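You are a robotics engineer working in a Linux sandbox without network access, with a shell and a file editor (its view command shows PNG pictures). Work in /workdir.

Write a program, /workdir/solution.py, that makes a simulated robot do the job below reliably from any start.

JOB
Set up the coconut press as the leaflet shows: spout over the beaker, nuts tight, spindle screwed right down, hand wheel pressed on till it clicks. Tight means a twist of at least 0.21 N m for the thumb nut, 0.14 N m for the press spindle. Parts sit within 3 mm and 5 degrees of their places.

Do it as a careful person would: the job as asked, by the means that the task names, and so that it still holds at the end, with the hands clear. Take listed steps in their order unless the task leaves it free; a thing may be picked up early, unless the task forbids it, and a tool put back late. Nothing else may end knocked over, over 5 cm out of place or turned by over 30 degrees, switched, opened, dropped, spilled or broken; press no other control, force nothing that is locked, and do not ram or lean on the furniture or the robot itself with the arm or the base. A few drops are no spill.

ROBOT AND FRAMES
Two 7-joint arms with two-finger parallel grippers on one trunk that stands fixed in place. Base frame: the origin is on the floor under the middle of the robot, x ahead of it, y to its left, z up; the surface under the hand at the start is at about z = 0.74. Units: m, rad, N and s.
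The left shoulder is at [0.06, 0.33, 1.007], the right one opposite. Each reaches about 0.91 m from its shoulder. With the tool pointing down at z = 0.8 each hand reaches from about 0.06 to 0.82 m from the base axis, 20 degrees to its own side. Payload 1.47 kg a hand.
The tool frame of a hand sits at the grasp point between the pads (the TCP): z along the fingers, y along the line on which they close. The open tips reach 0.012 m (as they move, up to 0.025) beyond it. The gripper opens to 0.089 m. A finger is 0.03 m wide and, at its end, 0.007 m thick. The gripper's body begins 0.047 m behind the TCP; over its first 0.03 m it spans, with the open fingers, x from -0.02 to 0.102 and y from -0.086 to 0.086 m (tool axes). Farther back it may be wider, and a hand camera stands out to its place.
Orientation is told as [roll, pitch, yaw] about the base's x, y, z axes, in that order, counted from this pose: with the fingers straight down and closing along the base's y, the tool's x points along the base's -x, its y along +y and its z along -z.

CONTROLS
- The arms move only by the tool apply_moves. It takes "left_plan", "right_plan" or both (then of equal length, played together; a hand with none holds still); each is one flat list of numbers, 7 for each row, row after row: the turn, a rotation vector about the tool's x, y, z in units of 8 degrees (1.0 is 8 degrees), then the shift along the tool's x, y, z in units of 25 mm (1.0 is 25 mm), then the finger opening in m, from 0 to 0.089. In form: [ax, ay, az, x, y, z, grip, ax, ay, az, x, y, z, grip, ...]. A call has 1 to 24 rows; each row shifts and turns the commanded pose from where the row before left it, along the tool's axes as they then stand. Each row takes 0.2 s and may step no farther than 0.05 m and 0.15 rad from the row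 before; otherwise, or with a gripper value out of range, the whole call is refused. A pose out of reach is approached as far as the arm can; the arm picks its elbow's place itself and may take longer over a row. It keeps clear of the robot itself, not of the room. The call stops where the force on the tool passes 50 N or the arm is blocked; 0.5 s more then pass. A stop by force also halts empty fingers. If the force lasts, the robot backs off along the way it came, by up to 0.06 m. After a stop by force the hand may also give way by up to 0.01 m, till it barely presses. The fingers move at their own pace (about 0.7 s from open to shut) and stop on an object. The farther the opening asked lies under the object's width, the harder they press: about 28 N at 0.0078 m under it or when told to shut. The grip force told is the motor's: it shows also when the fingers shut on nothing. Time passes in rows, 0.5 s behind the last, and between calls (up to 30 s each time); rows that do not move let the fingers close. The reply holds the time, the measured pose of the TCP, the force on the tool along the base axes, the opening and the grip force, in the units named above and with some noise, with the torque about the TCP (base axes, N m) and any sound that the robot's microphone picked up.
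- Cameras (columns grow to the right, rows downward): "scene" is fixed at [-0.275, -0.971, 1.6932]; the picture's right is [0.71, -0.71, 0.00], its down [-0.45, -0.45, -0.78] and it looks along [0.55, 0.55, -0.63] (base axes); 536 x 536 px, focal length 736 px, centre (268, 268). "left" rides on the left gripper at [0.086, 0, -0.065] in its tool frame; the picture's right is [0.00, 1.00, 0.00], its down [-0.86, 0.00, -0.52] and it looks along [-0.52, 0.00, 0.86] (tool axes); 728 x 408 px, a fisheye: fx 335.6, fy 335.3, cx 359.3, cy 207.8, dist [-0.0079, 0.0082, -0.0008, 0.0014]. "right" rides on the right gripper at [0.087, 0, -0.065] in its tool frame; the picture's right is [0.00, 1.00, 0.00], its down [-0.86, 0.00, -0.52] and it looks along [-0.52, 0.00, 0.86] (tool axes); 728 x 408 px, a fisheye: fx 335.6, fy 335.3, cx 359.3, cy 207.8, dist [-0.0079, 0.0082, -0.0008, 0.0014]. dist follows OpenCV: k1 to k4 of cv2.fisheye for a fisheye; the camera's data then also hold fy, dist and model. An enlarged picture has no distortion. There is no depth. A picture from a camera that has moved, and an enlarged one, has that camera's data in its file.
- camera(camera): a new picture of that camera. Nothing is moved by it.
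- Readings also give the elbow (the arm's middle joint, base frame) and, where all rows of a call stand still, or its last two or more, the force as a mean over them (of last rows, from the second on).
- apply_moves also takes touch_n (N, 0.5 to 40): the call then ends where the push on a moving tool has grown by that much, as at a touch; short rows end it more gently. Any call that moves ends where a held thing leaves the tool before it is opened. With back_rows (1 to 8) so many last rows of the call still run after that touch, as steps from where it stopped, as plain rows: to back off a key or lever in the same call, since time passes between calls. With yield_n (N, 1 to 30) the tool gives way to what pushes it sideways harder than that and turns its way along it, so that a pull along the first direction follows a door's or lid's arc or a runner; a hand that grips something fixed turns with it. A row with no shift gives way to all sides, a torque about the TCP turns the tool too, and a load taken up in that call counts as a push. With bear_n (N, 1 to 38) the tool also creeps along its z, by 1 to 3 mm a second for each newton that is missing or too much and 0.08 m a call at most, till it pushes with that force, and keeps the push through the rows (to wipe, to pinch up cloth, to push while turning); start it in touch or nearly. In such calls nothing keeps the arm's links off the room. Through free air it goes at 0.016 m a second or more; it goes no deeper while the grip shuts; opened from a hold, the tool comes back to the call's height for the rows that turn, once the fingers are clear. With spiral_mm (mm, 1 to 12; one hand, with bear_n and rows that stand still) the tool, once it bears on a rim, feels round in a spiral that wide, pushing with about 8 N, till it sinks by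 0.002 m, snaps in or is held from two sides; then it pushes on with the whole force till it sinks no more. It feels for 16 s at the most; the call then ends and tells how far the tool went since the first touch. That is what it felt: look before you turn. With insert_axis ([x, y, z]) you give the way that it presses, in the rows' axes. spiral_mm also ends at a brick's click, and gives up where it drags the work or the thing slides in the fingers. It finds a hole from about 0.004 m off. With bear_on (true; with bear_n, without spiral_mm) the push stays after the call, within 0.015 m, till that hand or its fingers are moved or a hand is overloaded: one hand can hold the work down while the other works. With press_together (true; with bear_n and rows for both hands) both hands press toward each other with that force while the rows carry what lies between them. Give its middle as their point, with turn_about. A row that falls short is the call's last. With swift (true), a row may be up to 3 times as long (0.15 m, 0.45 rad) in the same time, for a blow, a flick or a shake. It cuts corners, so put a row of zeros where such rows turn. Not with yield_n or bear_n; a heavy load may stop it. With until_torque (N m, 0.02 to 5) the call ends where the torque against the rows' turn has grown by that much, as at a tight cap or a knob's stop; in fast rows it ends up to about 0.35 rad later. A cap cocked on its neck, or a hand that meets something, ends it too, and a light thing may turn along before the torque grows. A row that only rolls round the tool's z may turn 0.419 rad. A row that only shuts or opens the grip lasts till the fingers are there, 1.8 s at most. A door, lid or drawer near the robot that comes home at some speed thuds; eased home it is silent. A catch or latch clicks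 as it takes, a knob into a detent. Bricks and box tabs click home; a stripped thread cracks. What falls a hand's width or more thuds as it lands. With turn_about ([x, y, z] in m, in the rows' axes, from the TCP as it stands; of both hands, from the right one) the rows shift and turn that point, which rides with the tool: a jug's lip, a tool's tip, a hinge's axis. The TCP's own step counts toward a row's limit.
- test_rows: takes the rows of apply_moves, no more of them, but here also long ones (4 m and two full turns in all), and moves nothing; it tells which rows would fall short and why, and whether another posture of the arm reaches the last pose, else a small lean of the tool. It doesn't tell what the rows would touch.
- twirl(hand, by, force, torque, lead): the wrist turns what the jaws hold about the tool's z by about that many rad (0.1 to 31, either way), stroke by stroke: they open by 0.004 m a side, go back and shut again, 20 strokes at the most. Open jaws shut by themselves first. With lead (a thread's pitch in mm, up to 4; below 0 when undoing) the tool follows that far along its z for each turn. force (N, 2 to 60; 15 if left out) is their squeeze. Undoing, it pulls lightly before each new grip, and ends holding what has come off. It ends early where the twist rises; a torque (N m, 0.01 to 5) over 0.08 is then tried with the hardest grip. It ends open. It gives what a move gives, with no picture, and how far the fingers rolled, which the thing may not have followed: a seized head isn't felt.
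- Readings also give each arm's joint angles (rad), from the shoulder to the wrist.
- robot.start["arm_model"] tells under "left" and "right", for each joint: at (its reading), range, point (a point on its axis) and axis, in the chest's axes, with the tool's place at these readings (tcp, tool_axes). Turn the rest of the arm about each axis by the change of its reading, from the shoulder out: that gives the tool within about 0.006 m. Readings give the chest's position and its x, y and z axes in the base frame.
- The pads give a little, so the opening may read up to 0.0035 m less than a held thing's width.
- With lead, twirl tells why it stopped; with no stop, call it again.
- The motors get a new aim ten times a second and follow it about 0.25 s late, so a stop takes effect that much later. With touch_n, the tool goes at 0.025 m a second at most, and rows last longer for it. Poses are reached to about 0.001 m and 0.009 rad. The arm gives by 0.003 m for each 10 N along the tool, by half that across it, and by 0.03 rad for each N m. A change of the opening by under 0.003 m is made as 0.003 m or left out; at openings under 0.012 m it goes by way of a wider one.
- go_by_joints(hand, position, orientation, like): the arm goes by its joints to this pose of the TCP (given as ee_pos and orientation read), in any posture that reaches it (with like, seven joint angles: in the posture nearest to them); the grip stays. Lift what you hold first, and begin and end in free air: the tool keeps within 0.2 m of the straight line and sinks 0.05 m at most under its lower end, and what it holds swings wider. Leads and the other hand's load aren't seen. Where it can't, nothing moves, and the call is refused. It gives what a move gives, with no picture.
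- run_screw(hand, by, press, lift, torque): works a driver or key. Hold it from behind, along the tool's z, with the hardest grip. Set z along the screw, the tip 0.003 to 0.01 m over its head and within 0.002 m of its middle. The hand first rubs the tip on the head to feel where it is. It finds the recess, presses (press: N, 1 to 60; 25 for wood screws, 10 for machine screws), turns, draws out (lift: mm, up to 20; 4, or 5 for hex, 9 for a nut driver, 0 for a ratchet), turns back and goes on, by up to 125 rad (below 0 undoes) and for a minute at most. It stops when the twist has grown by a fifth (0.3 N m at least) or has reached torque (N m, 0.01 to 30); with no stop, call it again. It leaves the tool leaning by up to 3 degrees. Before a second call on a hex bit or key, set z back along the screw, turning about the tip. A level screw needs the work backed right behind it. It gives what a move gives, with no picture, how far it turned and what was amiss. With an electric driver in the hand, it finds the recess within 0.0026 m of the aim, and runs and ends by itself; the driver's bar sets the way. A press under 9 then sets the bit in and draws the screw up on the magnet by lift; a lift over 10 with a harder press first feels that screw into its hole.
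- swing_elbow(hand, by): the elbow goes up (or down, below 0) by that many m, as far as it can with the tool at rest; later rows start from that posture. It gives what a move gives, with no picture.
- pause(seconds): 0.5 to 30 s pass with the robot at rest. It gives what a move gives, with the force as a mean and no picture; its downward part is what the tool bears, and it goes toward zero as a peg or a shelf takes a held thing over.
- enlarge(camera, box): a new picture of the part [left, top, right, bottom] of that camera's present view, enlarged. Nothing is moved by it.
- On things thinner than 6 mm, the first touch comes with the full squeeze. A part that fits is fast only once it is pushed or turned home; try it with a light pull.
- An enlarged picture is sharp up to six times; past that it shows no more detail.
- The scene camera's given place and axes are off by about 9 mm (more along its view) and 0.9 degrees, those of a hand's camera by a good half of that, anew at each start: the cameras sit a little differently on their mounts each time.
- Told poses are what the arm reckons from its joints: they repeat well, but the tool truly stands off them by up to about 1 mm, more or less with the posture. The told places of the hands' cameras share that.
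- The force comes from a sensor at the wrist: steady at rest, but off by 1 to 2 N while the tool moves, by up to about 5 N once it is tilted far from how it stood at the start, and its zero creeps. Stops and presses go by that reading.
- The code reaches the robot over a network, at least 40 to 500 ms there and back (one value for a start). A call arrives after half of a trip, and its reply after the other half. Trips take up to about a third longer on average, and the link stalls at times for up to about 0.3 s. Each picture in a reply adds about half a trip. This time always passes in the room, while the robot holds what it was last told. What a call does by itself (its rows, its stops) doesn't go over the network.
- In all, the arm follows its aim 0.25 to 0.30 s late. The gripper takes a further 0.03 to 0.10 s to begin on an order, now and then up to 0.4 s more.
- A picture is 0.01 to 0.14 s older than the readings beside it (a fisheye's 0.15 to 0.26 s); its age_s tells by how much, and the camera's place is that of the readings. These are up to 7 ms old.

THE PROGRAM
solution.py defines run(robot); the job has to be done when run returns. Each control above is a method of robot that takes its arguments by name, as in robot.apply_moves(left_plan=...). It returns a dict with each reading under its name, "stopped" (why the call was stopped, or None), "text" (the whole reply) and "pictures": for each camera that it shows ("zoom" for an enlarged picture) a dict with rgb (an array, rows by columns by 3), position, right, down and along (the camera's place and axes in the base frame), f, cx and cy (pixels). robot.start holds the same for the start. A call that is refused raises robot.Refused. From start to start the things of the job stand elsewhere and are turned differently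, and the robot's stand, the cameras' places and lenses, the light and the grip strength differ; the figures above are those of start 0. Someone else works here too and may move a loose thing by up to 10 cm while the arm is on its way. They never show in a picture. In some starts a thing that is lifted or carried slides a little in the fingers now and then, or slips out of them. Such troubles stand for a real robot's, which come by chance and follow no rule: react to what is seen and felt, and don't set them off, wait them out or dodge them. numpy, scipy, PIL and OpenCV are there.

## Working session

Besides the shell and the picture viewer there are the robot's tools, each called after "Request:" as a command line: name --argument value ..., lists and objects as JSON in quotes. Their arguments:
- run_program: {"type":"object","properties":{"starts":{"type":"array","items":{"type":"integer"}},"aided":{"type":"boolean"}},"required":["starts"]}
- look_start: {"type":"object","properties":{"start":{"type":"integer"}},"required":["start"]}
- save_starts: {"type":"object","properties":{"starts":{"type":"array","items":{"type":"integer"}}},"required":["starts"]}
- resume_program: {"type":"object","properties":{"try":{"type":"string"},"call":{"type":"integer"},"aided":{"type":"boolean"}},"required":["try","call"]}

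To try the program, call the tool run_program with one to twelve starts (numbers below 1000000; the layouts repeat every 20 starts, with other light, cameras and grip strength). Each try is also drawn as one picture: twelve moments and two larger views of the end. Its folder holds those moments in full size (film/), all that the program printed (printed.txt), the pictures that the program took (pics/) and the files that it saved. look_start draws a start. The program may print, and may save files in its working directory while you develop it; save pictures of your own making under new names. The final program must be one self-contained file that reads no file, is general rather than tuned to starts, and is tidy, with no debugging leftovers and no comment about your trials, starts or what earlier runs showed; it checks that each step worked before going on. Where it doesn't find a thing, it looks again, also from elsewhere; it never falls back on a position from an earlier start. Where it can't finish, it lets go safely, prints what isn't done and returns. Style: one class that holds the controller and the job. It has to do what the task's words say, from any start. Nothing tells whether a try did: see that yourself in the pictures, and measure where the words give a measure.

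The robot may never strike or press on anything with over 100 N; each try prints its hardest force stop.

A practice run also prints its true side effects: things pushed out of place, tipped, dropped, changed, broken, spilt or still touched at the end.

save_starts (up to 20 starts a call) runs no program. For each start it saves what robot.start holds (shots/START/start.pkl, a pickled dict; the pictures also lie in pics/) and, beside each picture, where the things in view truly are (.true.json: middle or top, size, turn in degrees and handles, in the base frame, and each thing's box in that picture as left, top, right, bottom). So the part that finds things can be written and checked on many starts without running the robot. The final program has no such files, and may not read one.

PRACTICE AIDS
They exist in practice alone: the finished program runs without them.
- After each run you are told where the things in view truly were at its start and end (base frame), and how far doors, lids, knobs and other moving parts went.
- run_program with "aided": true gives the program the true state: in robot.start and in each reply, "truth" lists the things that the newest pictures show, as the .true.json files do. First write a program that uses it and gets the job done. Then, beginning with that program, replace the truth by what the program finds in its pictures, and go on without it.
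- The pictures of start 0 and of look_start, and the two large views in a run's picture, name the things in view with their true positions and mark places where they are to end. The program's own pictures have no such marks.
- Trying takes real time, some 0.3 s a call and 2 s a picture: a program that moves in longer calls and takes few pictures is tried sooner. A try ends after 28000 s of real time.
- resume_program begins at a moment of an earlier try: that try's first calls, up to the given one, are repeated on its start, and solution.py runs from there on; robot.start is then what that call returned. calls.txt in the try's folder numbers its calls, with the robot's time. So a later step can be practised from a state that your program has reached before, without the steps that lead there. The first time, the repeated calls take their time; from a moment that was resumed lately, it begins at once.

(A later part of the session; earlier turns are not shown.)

```bash
cd /workdir && ls && cmp solution.py final_v1.py && wc -l src/*.py && cat src/*.py | cmp - solution.py
```

```text
__pycache__
ck.py
ck2.py
ck3.py
corr.pkl
dev0.py
dev_cake.py
dev_collect.py
dev_drop.py
dev_log.py
dev_stack.py
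dev_t.py
dev_tip.py
dev_up.py
dev_x1.py
dev_x2.py
dimfit.py
dims.py
e1.py
e2.py
ed.py
ends.txt
ex1.py
ex2.py
final_v1.py
layouts.pkl
lf.py
lib.py
m.png
m2.png
mk.sh
mont.py
mount.pkl
mount2.pkl
o0
o1
of.py
of2.py
of3.py
pics
pv.py
raw.sh
rl.py
runs
sc.py
short.sh
shots
sift.py
solution.py
sp1.py
src
src_ctx2
src_ctx4
src_ctx5
src_ctx6
src_ctx7
src_ctx8
st.sh
start0
t.py
t1.py
t2.py
t3.py
t4.py
t5.py
th.py
tp.py
tp2.py
tp3.py
tp4.py
tp5.py
tp6.py
tr.py
ts.py
tv.py
tv1.py
tv2.py
tv3.py
tv4.py
tv5.py
tv6.py
  263 src/a_geom.py
  145 src/b_shapes.py
  545 src/c_vision.py
  151 src/d_arm.py
  182 src/e_motion.py
  218 src/f_seeing.py
   94 src/g_plan.py
  301 src/h_job.py
 1899 total
```

```bash
cd /workdir && cat src/f_seeing.py
```

```text
    # ------------------------------------------------------------------------- seeing

    def look(self, solids=None):
        """A view from the working hand's camera, enlarged on some solids if that pays."""
        arm = self.arm
        self.state = self.robot.pause(seconds=0.5)
        arm.lens.pose = self.tool @ arm.mount @ arm.correction
        frame = solids and frame_around(arm.lens, solids)
        if frame:
            picture = self.robot.enlarge(camera=self.hand, box=frame)["pictures"]["zoom"]
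        else:
            picture = self.robot.camera(camera=self.hand)["pictures"][self.hand]
        return make_view(picture, camera_pose(picture) @ arm.correction,
                         placed(fingers(self.reading("finger_gap")), self.tool))

    def look_from(self, pose, solids=None):
        self.travel(pose)
        if self.arm.grip != OPEN:
            self.set_grip(OPEN)
        return self.look(solids)

    def survey(self, x=0.5, ys=(0.54, 0.33, 0.12)):
        """For each hand, views of its half of the table from a line across it."""
        views = {}
        for hand in sorted(HANDS, key=lambda other: other != self.hand):
            self.use(hand)
            side = self.arm.side
            poses = [pointing_down(x, side * y, 1.06, side * 90 * DEG) for y in ys]
            views[hand] = [self.look_from(within_reach(self.arm, pose)) for pose in poses]
        return views

    def calibrate_camera(self):
        """Measures how the working hand's camera sits on its mount; returns the change."""
        for rolls in ((150, 80, -80, -150), (-125, -45, 45, 125), (160, 100, 0, -100, -160)):
            base = self.poses["base"]
            foot, shape = base @ FOOT[0].frame, placed(SHAPES["base"], base)
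            yaws = bearing(self.arm, foot[:3, 3]) + np.multiply(rolls, self.arm.side * DEG)
            views = [self.look_from(lookout(self.arm, foot, yaw, 0.05), shape) for yaw in yaws]
            change, base, score = calibrate(views, base)
            if score > 0.54:
                self.arm.correction = self.arm.correction @ change
                self.poses["base"] = base
                return change
        raise Trouble("the base doesn't look as it should from all sides")

    def take_stock(self, x, demand):
        """Finds everything on the table, from a line across it."""
        self.poses = {}
        survey = self.survey(x)
        views = [view for hand in survey for view in survey[hand]]
        base, score = find_base(views)
        if score < 0.2:
            raise Trouble("the base was not found")
        self.poses["base"] = base
        for hand in reversed(survey):
            self.use(hand)
            change = self.calibrate_camera()
            for view in survey[hand]:
                view.pose = view.pose @ change
        self.poses["leaflet"] = find_leaflet(views)
        for name in STANDING:
            if not self.find(name, views, demand) and name in PARTS:
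                raise Trouble(f"the {name} was not found")
        under = at_height(self.poses["cake"], TABLE_Z)
        self.poses["dish"] = best_nearby(
            showing(behind(views, self.solids()), under), SHAPES["dish"],
            [under @ turn(z=yaw * DEG) for yaw in YAWS["dish"]], 6 * MM, 3 * MM)
        self.table = cv2.convexHull(np.float32([pose[:2, 3] for pose in self.poses.values()]))
        self.poses["spindle"] = lying(glittering_spots(behind(views, self.solids()), 1)[0])

    def find(self, name, views, demand=1.15):
        """Seeks an upright thing in wide views, notes its pose and tells whether it is there."""
        pose, score = find_standing(behind(views, self.solids(name)), kind(name))
        found = score > demand * chance_score(name)
        if found:
            self.poses[name] = pose
        return found

    def look_around(self, current):
        """Looks over the table again, in case the press or a part that waits has been moved."""
        views, known = sum(self.survey().values(), []), self.poses["base"]
        base, score = find_base(views)
        if score > max(0.2, 1.5 * settle(showing(views, known), SHAPES["base"], known, LEVEL)[1]):
            for name in ("base", *self.fitted):
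                self.poses[name] = base @ inverse(known) @ self.poses[name]
        for name in STANDING:
            if name not in (current, *self.fitted):
                self.find(name, views)

    def look_closely(self, spot, solids, yaws=(125, 235)):
        """Views of a spot from several sides, by a hand that gets there with ease."""
        if self.arm.side * spot[1, 3] < -0.1:
            self.use("left" if spot[1, 3] > 0 else "right")
        return [self.look_from(lookout(self.arm, spot, heading(spot) + yaw * DEG), solids)
                for yaw in yaws]

    def inspect(self, name, spot):
        """How a part would lie at a spot, and the score for it being there."""
        solids, shape = self.solids(name), shape_of(name)
        spot = standing(*spot[:2, 3], floor_under(solids, *spot[:2, 3]), heading(spot))
        around = (placed(shape, lying(spot)) if name == "spindle" else
                  placed([tube(np.abs(edge_points(shape)).max() / MM, 0, 50)], spot))
        views = behind(self.look_closely(spot, around), solids)
        pose, score = find_fallen(views, kind(name), spot)
        if name == "spindle":
            pose, score = max((pose, score / 2), find_spindle(views), key=lambda fit: fit[1])
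        return pose, score and score * exposure(views, placed(shape, pose))

    def find_again(self, name):
        """Seeks a part where it was last, then around there, then all over the table."""
        def searches():
            yield [last]
            views = self.look_closely(last, None, (0, 120, 240))
            yield likely_spots(behind(views, self.solids(name)), kind(name), last, 0.17)
            for line in ((), (0.38, WIDE_SURVEY), (0.62, WIDE_SURVEY)):
                views = sum(self.survey(*line).values(), [])
                yield likely_spots(behind(views, self.solids(name)), kind(name), last, np.inf)

        last = standing(*apply(self.poses[name], edge_points(shape_of(name))).mean(0)[:2],
                        yaw=heading(self.poses[name]))
        demands, best = np.multiply((1.8, 1.4, 1.15, 1.15, 1.15), chance_score(name)), (None, 0)
        for spots, demand in zip(searches(), demands):
            for spot in spots:
                if best[1] <= demands[0]:
                    best = max(best, self.inspect(name, spot), key=lambda fit: fit[1])
            if best[1] > demand:
                self.poses[name] = best[0]
                return
        raise DeadEnd(f"the {name} is nowhere to be seen")

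    def measure(self, name, view, span=4 * MM, spread=LEVEL, least=None):
        """Corrects the pose of a thing that should be about where it is known to be."""
        views = behind([view], self.solids(name) + self.carried(self.tool))
        shape, known = shape_of(name), self.poses[name]
        fits = [settle(views, shape, guess, spread, 2 * MM)
                for guess in (known, best_nearby(views, shape, [known], span, MM))]
        pose, score = max(fits, key=lambda fit: fit[1])
        if name == "pan" and name not in self.fitted:
            pose, score = settle(views, shape, best_turn(views, shape, pose), spread, MM)
        if score < (least or least_score(name)):
            raise Trouble(f"the {name} is not where it was")
        self.poses[name] = pose
        return score

    def look_at(self, name):
        return self.look(placed(shape_of(name), self.poses[name]))

    def measure_hold(self, view):
        load = self.load
        shape, view = shape_of(load.name), behind([view], self.solids())[0]
        squash = 1 - self.reading("finger_gap") / 2 / shape[0].half[1] if load.name == "cake" else 0
        hold, score = settle_in_hand(view, shape, self.tool, load.hold, squash)
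        if score < least_score(load.name):
            raise Trouble(f"the {load.name} doesn't sit in the fingers as it should")
        load.hold = hold
        return score

    def seat(self, name):
        """A part's place in its parent; a loose part makes up half of that one's offset."""
        part = PARTS[name]
        return shift(*-self.offsets[part.parent] / 2) @ self.poses[part.parent] @ part.seat

    def note_offset(self, name):
        """Notes how far off the press's axis a part sits, so that errors don't add up above it."""
        self.offsets[name] = ((self.poses[name] - self.seat(name))[:2, 3]
                              + self.offsets[PARTS[name].parent] / 2)

    def sight_seat(self, name, span):
        """Measures the held part and its parent in one view, and returns the seat's pose.

        A view from the side is unsure of distances, so what was seen from above keeps its weight.
        """
        parent, seat = PARTS[name].parent, self.seat(name)
        known = self.poses[parent]
        view = self.look(placed(shape_of(name), seat) + placed(shape_of(parent), known)
                         + self.carried(self.tool))
        self.measure_hold(view)
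        if lean(self.tool) < 40 * DEG:
            self.measure(parent, view, span)
            return self.seat(name)
        self.measure(parent, view, 5 * MM, (2, 2, 2, 0, 0, 1))
        seen, self.poses[parent] = self.seat(name), known
        sight = (seen - view.pose)[:3, 3]
        return shift(*0.6 * sight * (sight @ (seat - seen)[:3, 3]) / (sight @ sight)) @ seen

    def sits_at(self, name, seats, views):
        """Whether views show a part level in one of some seats; notes its pose if they show it."""
        shape, views = shape_of(name), behind(views, self.solids(name))
        guess = best_nearby(views, shape, seats, (12 if name == "cake" else 4) * MM, MM)
        if name == "pan":
            guess = best_turn(views, shape, guess)
        pose, score = settle(views, shape, guess, LEVEL, 2 * MM)
        free, free_score = settle(views, shape, pose, FREE)
        askew = (name != "cake" and free_score > 1.15 * score
                 and (tilt_of(free) > 2.5 or abs((free - pose)[2, 3]) > SEATED))
        if (free_score if askew else score) < least_score(name):
            return False
        self.poses[name] = free if askew else pose
        self.unsure.discard(name)
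        turned = name == "pan" and abs(heading(inverse(seats[0]) @ pose)) > 3 * DEG
        centred = apart(pose, seats[0]) < LEEWAY.get(kind(name), SEATED)
        return centred and not turned and not askew

    def is_seated(self, name, sunk=0.0):
        """Looks whether a part sits in its place and, where it seems not to, from two more sides.

        A threaded part is expected to have sunk by so much, but may sit anywhere on its thread.
        """
        seat, thread = self.seat(name), PARTS[name].thread
        shape = placed(shape_of(name), raised(seat, -sunk))
        if apart(self.tool, seat) < 0.1 and self.sits_at(name, [raised(seat, -sunk)],
                                                         [self.look(shape)]):
            return True
        self.unsure.add(name)
        depths = np.linspace(0, thread.travel, 15) if thread else [0]
        return self.sits_at(name, [raised(seat, -depth) for depth in depths],
                            self.look_closely(seat, shape))
```

```bash
cd /workdir && cat src/h_job.py
```

```text
    # ------------------------------------------------------------- picking and placing

    def reach_for(self, name, aim):
        """Brings the open fingers around a part, correcting the aim by sight on the way."""
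        self.travel(backed_off(self.arm, aim()))
        score = self.measure(name, self.look_at(name), 10 * MM)
        touched = not self.move(aim() @ shift(z=-0.05), aim(), step=5 * MM, touch_n=TOUCH)
        if not self.has_reached(aim(), (2 if touched else 3.5) * MM):
            self.shunned.append(aim())
            raise Trouble(f"the fingers didn't get around the {name}")
        if touched:
            self.go(raised(self.arm.aim, MM))
        self.measure(name, self.look_at(name), least=score / 2)

    def pick(self, name, move):
        def aim():
            return self.poses[name] @ move.take @ grasp.pose

        grasp, seated = move.grasp, self.in_press(name, self.poses[name])
        self.use(move.hand)
        self.set_grip(grasp.release if seated else grasp.opening)
        self.reach_for(name, aim)
        offset = (inverse(self.tool) @ aim())[:3, 3] * [1, 0, 1]
        self.set_grip(grasp.squeeze)
        self.load = SimpleNamespace(name=name, grasp=grasp, source=self.poses.pop(name),
                                    hold=shift(*offset) @ inverse(grasp.pose))
        taken = self.arm.aim
        lift = raised(taken, PARTS[name].free if seated else 5 * MM)
        caught = self.is_holding() or name == "cake"  # The soft cake reads true only once lifted.
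        if not (caught and self.move(lift, step=5 * MM, touch_n=3 * TOUCH) and self.is_holding()):
            self.release()
            raise Trouble(f"the {name} doesn't come up with the fingers")
        if not seated:
            self.go(lifted(taken), step=0.015)

    def sink(self, goal):
        """Lowers the load as long as it gives; returns how far above the goal it came to rest."""
        while True:
            before = self.tool[2, 3]
            free = self.move(raised(goal, -1.5 * MM), step=3 * MM, touch_n=TOUCH)
            if not self.is_holding():
                raise Trouble(f"the {self.load.name} slipped out")
            height = self.tool[2, 3] - goal[2, 3]
            if free or height < SEATED or before - self.tool[2, 3] < 1.5 * MM:
                return height
            goal = at_height(self.tool, goal[2, 3])

    def insert(self, name, move):
        """Brings the load down into its seat, feeling around where it comes to rest too high."""
        def aim():
            return seat @ move.give @ inverse(self.load.hold)

        part, seat = PARTS[name], self.seat(name)
        self.travel(raised(aim(), part.free + 0.012))
        for span in (5 * MM, 2 * MM):
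            seat = self.sight_seat(name, span)
            self.go(raised(aim(), part.free), step=5 * MM)
        if name == "cake":
            return self.lower_cake(aim())
        height = self.sink(raised(aim(), 2 * MM * (name == "plate")))
        for offset in SEARCH:
            if height < SEATED:
                return None
            self.go(raised(self.arm.aim, 3 * MM))
            self.measure_hold(self.look(self.carried(self.tool)))
            goal = shift(offset.real, offset.imag) @ aim()
            self.go(at_height(goal, self.arm.aim[2, 3]))
            height = self.sink(goal)
        self.go(raised(aim(), part.free))
        raise Trouble(f"the {name} doesn't go into its place")

    def lower_cake(self, goal):
        """Lowers the cake as deep into the basket as the fingers can open there."""
        deepest = self.poses["basket"][2, 3] + 51 * MM + tip_reach(self.load.grasp.width)
        goal = at_height(goal, max(goal[2, 3], deepest))
        self.move(goal, step=4 * MM, touch_n=TOUCH)
        if self.tool[2, 3] - goal[2, 3] > 6 * MM:
            raise Trouble("the cake doesn't go into the basket")

    def release(self):
        """Opens the fingers and draws them back; in the basket they first come off its wall."""
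        load, self.load = self.load, None
        self.poses[load.name] = self.tool @ load.hold
        self.set_grip(load.grasp.release)
        if load.name == "cake":
            self.set_grip(load.grasp.width if self.in_press("cake", self.poses["cake"]) else OPEN)
        self.withdraw()

    def withdraw(self):
        self.go(self.arm.aim @ shift(z=-0.03), backed_off(self.arm, self.arm.aim), step=8 * MM,
                within=np.inf)

    def lay_down(self, place):
        """Puts the load on a bare place on the table."""
        goal = place @ inverse(self.load.hold)
        self.travel(lifted(goal))
        self.move(raised(goal, 5 * MM), raised(goal, -MM), step=4 * MM, touch_n=TOUCH)
        self.release()

    def free_hand(self):
        """After a trouble: puts down what the hand still holds and gets clear."""
        if self.load and self.is_gripping():
            name, grasp, source = self.load.name, self.load.grasp, self.load.source
            up = column(self.arm, self.arm.aim, self.arm.aim[2, 3] + PARTS[name].free)
            if not self.move(*up, step=5 * MM, touch_n=3 * TOUCH):
                return self.release()
            back = [] if self.in_press(name, source) else [source]
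            for place in itertools.chain(back, self.free_places(name, self.tool)):
                cost, spin = self.best_spin(name, place, self.hand, grasp)
                if np.isfinite(cost):
                    return self.lay_down(place @ spin)
            raise Trouble(f"there is no room to put the {name} down")
        if self.load:
            return self.release()
        if self.is_gripping():
            self.set_grip(min(OPEN, self.reading("finger_gap") + 0.012))
        self.withdraw()

    def hover_over(self, name):
        """Brings the finger tips just over a part's top; returns the pose in which they touch."""
        pose, tips = self.poses[name], ON_TOP[name]
        strains = {hand: self.best_spin(name, pose, hand, tips) for hand in HANDS}
        self.use(min(HANDS, key=lambda hand: strains[hand][0] + (hand != self.hand)))
        if np.isinf(strains[self.hand][0]):
            raise Trouble(f"no hand gets at the {name}")
        top = pose @ strains[self.hand][1] @ tips.pose
        self.set_grip(tips.opening)
        self.travel(backed_off(self.arm, top))
        self.move(raised(top, 0.02), raised(top, 3 * MM), step=4 * MM, touch_n=TOUCH)
        return top

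    def press_home(self):
        """Pushes on the middle of the wheel, harder each time, till it clicks."""
        self.hover_over("wheel")
        self.move(raised(self.arm.aim, -0.012), step=2 * MM, touch_n=TOUCH)
        for force in (14, 22, 30, 36, 40):
            if self.move(raised(self.arm.aim, -0.036), step=1.6 * MM, touch_n=force):
                self.move(raised(self.arm.aim, 0.036), step=4 * MM)
            if "snap" in self.heard or "click" in self.heard:
                return self.withdraw()
        raise Trouble("the wheel doesn't click")

    def centre_cake(self):
        """Slides the cake to the middle of the basket with the finger tips lightly on its top."""
        top = self.hover_over("cake")
        unloaded, felt = self.reading("force")[2], 0
        while felt < 2 and self.tool[2, 3] > top[2, 3] - 8 * MM:
            self.go(raised(self.arm.aim, -0.4 * MM))
            felt += self.reading("force")[2] > unloaded + 2
        offset = (self.seat("cake") - self.poses["cake"])[:2, 3]
        self.go(shift(*offset) @ self.arm.aim, step=0.5 * MM)
        self.withdraw()

    def place(self, name):
        """Brings a part into its seat, by way of the table if it has to be taken anew."""
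        for _ in range(MOVES):
            if apart(self.poses[name], self.seat(name)) < 0.025 and self.is_seated(name):
                return
            if name in self.unsure:
                self.find_again(name)
            self.unsure.add(name)
            if name == "cake" and self.in_press(name, self.poses[name]):
                self.centre_cake()
                continue
            move = self.plan(name)
            self.pick(name, move)
            if self.in_press(name, move.goal):
                self.insert(name, move)
                self.release()
            else:
                self.lay_down(move.goal @ move.give)
        raise Trouble(f"the {name} doesn't stay in its place")

    # ----------------------------------------------------------------------- screwing

    def plan_strokes(self, name):
        """The hand, grasp, first yaw and length of the longest free stroke around a thread."""
        thread, centre = PARTS[name].thread, shift(*self.poses[name][:3, 3])
        solids, best = self.solids(name), SimpleNamespace(merit=0)
        for grasp, hand in itertools.product(thread.grasps, HANDS):
            arm = self.arms[hand]
            yaws = bearing(arm, centre[:3, 3]) + np.arange(135, -136, -15) * DEG
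            strains = [max(strain(arm, raised(centre, z) @ turn(z=yaw) @ grasp.pose,
                                  grasp.release, solids) for z in (0.02, -thread.travel))
                       for yaw in yaws]
            for first, last in itertools.combinations(range(len(yaws)), 2):
                cost = max(strains[first:last + 1]) + 3 * grasp.cost + 0.3 * (hand != self.hand)
                if (last - first) / (3 + cost) > best.merit:
                    best = SimpleNamespace(merit=(last - first) / (3 + cost), hand=hand,
                                           grasp=grasp, yaw=yaws[first],
                                           angle=yaws[first] - yaws[last])
        if not best.merit:
            raise Trouble(f"no hand can turn the {name}")
        return best

    def twist(self, grasp, angle, pitch=0.0, **options):
        """Turns the hand clockwise about the gripped part's axis, following a thread's pitch."""
        row = 0.14 if lean(grasp.pose) > DEG else 0.3 if pitch else 0.4
        axis = self.arm.aim @ inverse(grasp.pose)
        angles = np.linspace(0, angle, int(np.ceil(abs(angle) / row)) + 2)[1:]
        return self.follow([axis @ standing(0, 0, -pitch * by / (2 * np.pi), -by) @ grasp.pose
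                            for by in angles], **options)

    def torque_about(self, name):
        lever = (self.tool - self.poses[name])[:3, 3]
        return (self.reading("moment") + np.cross(lever, self.reading("force")))[2]

    def tighten(self, name, strokes, unloaded):
        """Turns on in small steps and tells whether the twist got well over the one asked."""
        thread, torques = PARTS[name].thread, [0, 0]
        for _ in range(min(14, int(strokes.angle / 0.08))):
            self.twist(strokes.grasp, 0.08, thread.pitch / 2)
            torques.append(self.torque_about(name) - unloaded)
            if np.mean(torques[-3:]) > 1.35 * thread.torque:
                break
        return sorted(torques)[-2] > 1.15 * thread.torque

    def screw(self, name):
        """Turns a part down its thread, stroke by stroke, till it is tight."""
        def first_grip():
            x, y, z = *self.poses[name][:2, 3], top - min(sunk, thread.travel)
            return standing(x, y, z, strokes.yaw) @ grasp.pose

        thread, strokes = PARTS[name].thread, self.plan_strokes(name)
        grasp, top, stiff = strokes.grasp, self.seat(name)[2, 3], False
        sunk, advance = top - self.poses[name][2, 3], thread.pitch * strokes.angle / (2 * np.pi)
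        self.use(strokes.hand)
        self.set_grip(grasp.opening)
        self.reach_for(name, first_grip)
        while sunk < 1.5 * thread.travel + 4 * advance:
            self.go(first_grip())
            unloaded, start = self.torque_about(name), self.arm.aim
            self.set_grip(grasp.squeeze)
            if stiff and self.tighten(name, strokes, unloaded):
                self.set_grip(grasp.opening)
                self.withdraw()
                if (self.is_seated(name, thread.travel)
                        and self.poses[name][2, 3] < top - thread.travel + SEATED):
                    return
                raise Trouble(f"the {name} is tight but not down")
            stiff = not stiff and not self.twist(grasp, strokes.angle, thread.pitch,
                                                 until_torque=0.6 * thread.torque)
            sunk += advance
            self.set_grip(grasp.release)
            rolls = [split_pose(self.arm, pose)[5] for pose in (self.arm.aim, start)]
            self.twist(grasp, rolls[0] - rolls[1])
        raise Trouble(f"the {name} doesn't get tight")

    # ------------------------------------------------------------------------ the job

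    def get_ready(self):
        for self.hand in reversed(HANDS):
            self.follow([at_height(self.tool, z) for z in np.linspace(self.tool[2, 3], REST_Z, 6)])
            self.straighten()
        for x, demand in SURVEYS:
            try:
                return self.take_stock(x, demand)
            except (Trouble, self.robot.Refused) as trouble:
                print(f"Trouble with the survey: {trouble}.")
        raise DeadEnd("not all things were found")

    def fit(self, name):
        """Puts a part in its place and makes it fast, starting anew when something goes wrong."""
        self.shunned, self.heard = [], ""
        for attempt in range(ATTEMPTS):
            try:
                if attempt:
                    self.free_hand()
                    self.rest()
                    self.look_around(name)
                self.place(name)
                if name in ("pan", "basket"):
                    self.note_offset(name)
                if PARTS[name].thread:
                    self.screw(name)
                if name == "wheel":
                    self.press_home()
                return self.fitted.append(name)
            except (Trouble, self.robot.Refused) as trouble:
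                print(f"Trouble with the {name}: {trouble}.")
        raise DeadEnd(f"the {name} could not be fitted")

    def set_up(self):
        try:
            self.get_ready()
            for name in PARTS:
                self.fit(name)
            print("The press is set up.")
        except (Trouble, DeadEnd, self.robot.Refused) as reason:
            missing = ", ".join(name for name in PARTS if name not in self.fitted)
            print(f"Stopped: {reason}. Not done: {missing}.")
        try:
            self.free_hand()
            self.rest()
        except (Trouble, self.robot.Refused) as trouble:
            print(f"The {self.hand} hand could not be brought clear: {trouble}.")


def run(robot):
    CoconutPress(robot).set_up()
```

```bash
cd /workdir && cat of3.py && head -20 ends.txt && python3 of3.py ends.txt | tail -40; cat mk.sh; cat dev_log.py; cat dev_stack.py; ls runs | tail
```

```text
import numpy as np,sys
np.set_printoptions(precision=1,suppress=True,linewidth=200,sign=' ')
A=[]
for l in open(sys.argv[1]):
    n,*v=l.split(); v=np.array(v,float); r=np.exp(1j*np.radians(v[0])); z=v[1::2]+1j*v[2::2]; ax=(z[0]+z[1])/2
    o=np.array([z[2]+15j*r,z[3],z[4],z[5]+94j*r])-ax; A.append(np.r_[o,o/r]); print(n,int(v[0]),' '.join(f'({x.real:4.1f},{x.imag:4.1f})' for x in o),np.abs(o))
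A=np.array(A); print('world',np.round(A[:,:4].mean(0),2),'base',np.round(A[:,4:].mean(0),2),'rms',np.sqrt((np.abs(A[:,:4])**2).mean(0)))
046_start223 -180 680 -61 516 -62 598 -48 598 -62 598 -61 598 32
046_start1025 56 479 77 570 214 536 137 525 146 525 146 603 93
046_start1089 87 379 171 370 7 389 87 375 88 375 89 468 84
046_start1028 -88 510 37 515 -127 498 -46 513 -46 513 -46 418 -48
048_start230 -13 632 38 472 75 549 42 552 57 552 57 530 -34
048_start232 -10 382 72 544 42 461 43 465 57 465 57 446 -36
048_start233 -90 470 -122 470 42 456 -40 471 -41 471 -41 377 -41
048_start234 44 398 7 515 122 467 55 457 66 458 65 522 -2
048_start236 -27 540 90 686 16 607 40 614 53 614 53 570 -31
048_start238 -62 619 -2 541 142 567 64 581 70 581 71 497 25
048_start239 167 646 -42 486 -6 569 -11 566 -25 567 -24 587 68
048_start240 -42 339 -32 460 -142 390 -99 400 -88 400 -88 336 -156
048_start241 -84 520 118 537 -45 514 35 529 37 530 37 435 27
048_start242 104 390 -81 351 78 385 2 370 -1 371 -1 463 21
048_start243 -180 516 -62 680 -61 598 -47 598 -62 598 -62 598 32
049_start244 79 494 20 463 -141 492 -64 478 -61 477 -61 570 -78
049_start245 56 570 214 479 77 537 138 525 145 524 146 602 93
049_start246 -98 584 20 561 -142 558 -60 574 -61 574 -61 480 -48
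049_start247 3 573 147 409 138 492 128 491 143 491 143 496 48
049_start248 -88 509 37 515 -127 498 -46 513 -45 513 -45 419 -48
046_start223 -180 ( 0.0,-1.5) ( 0.0,-0.5) ( 0.0, 0.5) ( 0.0,-0.5) [ 1.5  0.5  0.5  0.5]
046_start1025 56 (-0.9,-0.1) ( 0.5, 0.5) ( 0.5, 0.5) ( 0.6, 0.1) [ 0.9  0.7  0.7  0.6]
046_start1089 87 (-0.5,-1.2) ( 0.5,-1.0) ( 0.5, 0.0) (-0.4,-0.1) [ 1.3  1.1  0.5  0.4]
046_start1028 -88 ( 0.5,-0.5) ( 0.5,-1.0) ( 0.5,-1.0) (-0.6, 0.3) [ 0.7  1.1  1.1  0.6]
048_start230 -13 ( 0.4, 0.1) ( 0.0, 0.5) ( 0.0, 0.5) (-0.9, 1.1) [ 0.4  0.5  0.5  1.4]
048_start232 -10 ( 0.6, 0.8) ( 2.0, 0.0) ( 2.0, 0.0) (-0.7,-0.4) [ 1.   2.   2.   0.8]
048_start233 -90 ( 1.0, 0.0) ( 1.0,-1.0) ( 1.0,-1.0) ( 1.0,-1.0) [ 1.   1.4  1.4  1.4]
048_start234 44 ( 0.1, 1.3) ( 0.5, 1.5) ( 1.5, 0.5) ( 0.2, 1.1) [ 1.3  1.6  1.6  1.1]
048_start236 -27 ( 0.8, 0.4) ( 1.0, 0.0) ( 1.0, 0.0) (-0.3,-0.2) [ 0.9  1.   1.   0.4]
048_start238 -62 ( 0.2, 1.0) ( 1.0, 0.0) ( 1.0, 1.0) (-0.0,-0.9) [ 1.1  1.   1.4  0.9]
048_start239 167 (-0.4,-1.6) ( 0.0,-1.0) ( 1.0, 0.0) (-0.1, 0.4) [ 1.7  1.   1.   0.4]
048_start240 -42 ( 0.5,-0.9) ( 0.5,-1.0) ( 0.5,-1.0) (-0.6, 0.9) [ 1.   1.1  1.1  1. ]
048_start241 -84 ( 0.4, 0.1) ( 0.5, 0.5) ( 1.5, 0.5) (-0.0, 0.3) [ 0.4  0.7  1.6  0.3]
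048_start242 104 (-0.1,-0.1) (-0.5, 0.5) ( 0.5, 0.5) ( 1.3,-0.2) [ 0.1  0.7  0.7  1.3]
048_start243 -180 ( 0.0,-0.5) ( 0.0,-0.5) ( 0.0,-0.5) ( 0.0,-0.5) [ 0.5  0.5  0.5  0.5]
049_start244 79 (-1.2,-0.6) (-0.5,-0.5) (-1.5,-0.5) (-0.8, 0.4) [ 1.4  0.7  1.6  0.9]
049_start245 56 ( 0.1, 0.9) ( 0.5,-0.5) (-0.5, 0.5) (-0.4, 0.1) [ 0.9  0.7  0.7  0.4]
049_start246 -98 ( 0.4,-1.1) ( 1.5, 0.0) ( 1.5, 0.0) ( 0.6,-0.1) [ 1.1  1.5  1.5  0.6]
049_start247 3 ( 0.2, 0.5) ( 0.0, 0.5) ( 0.0, 0.5) ( 0.1,-0.6) [ 0.5  0.5  0.5  0.6]
049_start248 -88 ( 1.0,-0.5) ( 1.0, 0.0) ( 1.0, 0.0) ( 0.9, 0.3) [ 1.1  1.   1.   1. ]
049_start249 87 ( 0.0,-0.7) ( 0.0,-0.5) ( 0.0,-0.5) ( 0.1, 0.4) [ 0.7  0.5  0.5  0.4]
049_start250 -13 ( 0.4, 0.1) (-1.0, 0.5) ( 0.0, 0.5) (-0.9, 1.1) [ 0.4  1.1  0.5  1.4]
049_start251 -95 (-0.1,-0.8) (-1.0,-1.5) ( 0.0,-0.5) ( 0.6,-0.7) [ 0.8  1.8  0.5  0.9]
049_start252 -10 ( 0.6, 0.8) ( 2.0, 1.0) ( 1.0, 1.0) (-0.7, 0.6) [ 1.   2.2  1.4  0.9]
049_start254 44 (-0.9, 0.3) (-0.5, 1.5) (-0.5, 1.5) ( 1.2, 1.1) [ 1.   1.6  1.6  1.6]
049_start255 -102 ( 0.2,-0.6) ( 1.5,-0.5) ( 2.5,-1.5) ( 0.4, 1.0) [ 0.6  1.6  2.9  1.1]
world [ 0.1-0.2j  0.4-0.1j  0.6+0.1j  0. +0.1j] base [ 0.1+0.6j  0.3+0.5j  0.3+0.5j -0. +0.2j] rms [ 1.   1.2  1.2  0.9]
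#!/bin/bash
cd /workdir; cat src/*.py dev_log.py > solution.py; python3 -m py_compile solution.py && awk 'length>100{print FILENAME": "FNR" long"}' src/*.py


import pickle,time,traceback
np.set_printoptions(precision=1,suppress=True,linewidth=200)
T0=time.time(); LOG=open('log.txt','w'); TRUTH={}; SNAP={}
def say(*a): print(*a,file=LOG,flush=True)
CENTRE={'base':(0,-.0313,.098),'pan':(0,-.015,.013),'beaker':(0,0,.0205),'basket':(0,0,.031),'cake':(0,0,.024),'plate':(0,0,.019),'bar':(0,0,.0105),'nut':(0,0,.008),'spindle':(0,0,.0365),'wheel':(0,0,.016),'holder':(0,0,.015)}
def terr(name,pose):
    T=[t for t in TRUTH.get('now',[]) if t['name'].split()[-1]==kind(name)]
    if not T or kind(name) not in CENTRE: return f'at {(pose[:3,3]-[0,0,.74])*1000} lean {lean(pose)/DEG:.1f}'
    c=apply(pose,CENTRE[kind(name)]); t=min(T,key=lambda t:np.linalg.norm(c-t['centre']))
    y=f" yaw {wrap(heading(pose)-t['yaw']*DEG)/DEG:.1f}" if name in('pan','base') else ''
    return f"err {(c-t['centre'])*1000} lean {lean(pose)/DEG:.1f}/{t['tilt']}{y} true {t['centre']}"
class Spy:
    def __init__(s,robot): s.r=robot; s.start=robot.start; s.Refused=robot.Refused; s.n=0; s.t=0
    def __getattr__(s,name):
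        def call(**k):
            r=getattr(s.r,name)(**k); s.n+=1; s.t=r.get('time_s',s.t)
            h=k.get('hand') or ('left' if 'left_plan' in k else 'right' if 'right_plan' in k else None)
            o={a:(round(b,3) if isinstance(b,float) else b) for a,b in k.items() if a not in('left_plan','right_plan','hand','like','position','orientation')}
            if h:
                x={a:b for a,b in r.items() if not a.startswith(('left','right','chest','text','pictures','truth','time_s','stopped ')) and b is not None}
                say(f"  #{s.n} t{s.t:.0f} {name[:5]} {h[0]} {o or ''} p",np.array(r[h+'_ee_pos'])*1000-[0,0,740],'o',r[h+'_orientation'],'F',r[h+'_force'],'M',r[h+'_moment'],'g',round(r[h+'_finger_gap']*1000,1),r[h+'_finger_force'],'J',np.array(r[h+'_joint angles']),x or '')
            elif name!='pause':
                say(f"  #{s.n} {name} {o}"); TRUTH['now']=r.get('truth') or []
                j=s.job; SNAP[s.n]=dict(hand=j.hand,tool=j.tool,gap=float(j.reading('finger_gap')),poses=dict(j.poses),load=j.load and SimpleNamespace(**vars(j.load)),corr={h:j.arms[h].correction for h in HANDS},truth=TRUTH['now'],table=j.table,fitted=list(j.fitted))
            return r
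        return call
def traced(fn,before=None,after=None):
    def call(j,*a,**k):
        if before: say(f'#{j.robot.n} t{j.robot.t:.0f}/{time.time()-T0:.0f} >',fn.__name__,before(j,*a,**k))
        t=time.process_time()
        try: r=fn(j,*a,**k)
        except (Trouble,DeadEnd) as e:
            say(f'#{j.robot.n} !!',fn.__name__,e); raise
        if after: say(f'#{j.robot.n} <',fn.__name__,after(j,r,*a,**k),f'({time.process_time()-t:.1f}s)')
        return r
    setattr(CoconutPress,fn.__name__,call)
C_=CoconutPress
for f_ in (C_.place,C_.screw,C_.find_again): traced(f_,lambda j,n,*a,**k:n)
traced(C_.free_hand,lambda j:'')
traced(C_.take_stock,lambda j,*a:a)
traced(C_.calibrate_camera,None,lambda j,r:f"{j.hand} {r[:3,3]*1000} {rotation_vector(r)*1000} "+terr('base',j.poses['base']))
traced(C_.measure,None,lambda j,r,n,*a,**k:f'{n} {r:.2f} '+terr(n,j.poses[n]))
traced(C_.measure_hold,None,lambda j,r,*a:f"{j.load.name} {r:.2f} slid {(j.load.hold-inverse(j.load.grasp.pose))[:3,3]*1000} {rotation_vector(j.load.hold@j.load.grasp.pose)/DEG} "+terr(j.load.name,j.tool@j.load.hold))
traced(C_.is_seated,None,lambda j,r,n,*a:f"{n} {r} off {(j.poses[n]-j.seat(n))[:3,3]*1000} {FITS[-2:]} "+terr(n,j.poses[n]))
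traced(C_.inspect,None,lambda j,r,n,s:f"{r[1]:.2f} at {s[:2,3]*1000} "+(f"tilt {tilt_of(r[0]):.0f} "+terr(n,r[0]) if r[1] else ''))
traced(C_.look_around,lambda j,n:n,lambda j,r,n:terr('base',j.poses['base']))
traced(C_.centre_cake,lambda j:'')
traced(C_.press_home,lambda j:'')
FOUND=[]
def find_fallen(*a,_f=find_fallen):
    r=_f(*a); FOUND.append(round(r[1],2)); return r
def find_spindle(*a,_f=find_spindle):
    r=_f(*a); FOUND.append(round(r[1],2)); return r
def find_standing(v,w,_f=find_standing):
    r=_f(v,w)
    if r[1]<.45: say('weak',w,round(r[1],2))
    return r
traced(C_.plan,None,lambda j,r,n:f"{n} {r.hand} grasp {[g is r.grasp for g in PARTS[n].grasps+FALLEN_GRASPS.get(kind(n),[])].index(True)} cost {r.cost:.2f} take {heading(r.take)/DEG:.0f} give {heading(r.give)/DEG:.0f} {'' if j.in_press(n,r.goal) else 'RELAY '+str(r.goal[:3,3]*1000)+str(round(tilt_of(r.goal)))}")
traced(C_.plan_strokes,None,lambda j,r,n:f"{n} {r.hand} pitch {lean(r.grasp.pose)/DEG:.0f} angle {r.angle:.1f}")
traced(C_.sink,None,lambda j,r,*a:f'{r*1000:.1f}')
traced(C_.tighten,None,lambda j,r,*a:f'{r}')
FITS=[]
def settle(*a,_f=settle,**k):
    p,s=_f(*a,**k); FITS.append(f'{s:.2f} z{p[2,3]*1000-740:.1f} l{lean(p)/DEG:.1f}'); return p,s
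def calibrate(*a,_f=calibrate):
    r=_f(*a); say('calib score',round(r[2],3)); return r
def run(robot):
    spy=Spy(robot); spy.job=j=CoconutPress(spy)
    try: j.set_up()
    except Exception: say(traceback.format_exc()); print(traceback.format_exc()[-400:])
    pickle.dump(SNAP,open('snap.pkl','wb'))


def run(robot,_run=run):
    fit=C_.fit; C_.fit=lambda j,n: fit(j,n) if n in('pan','basket','cake','plate') else None
    _run(robot)
049_start247
049_start248
049_start249
049_start250
049_start251
049_start252
049_start254
049_start255
050_start252
050_start255
```

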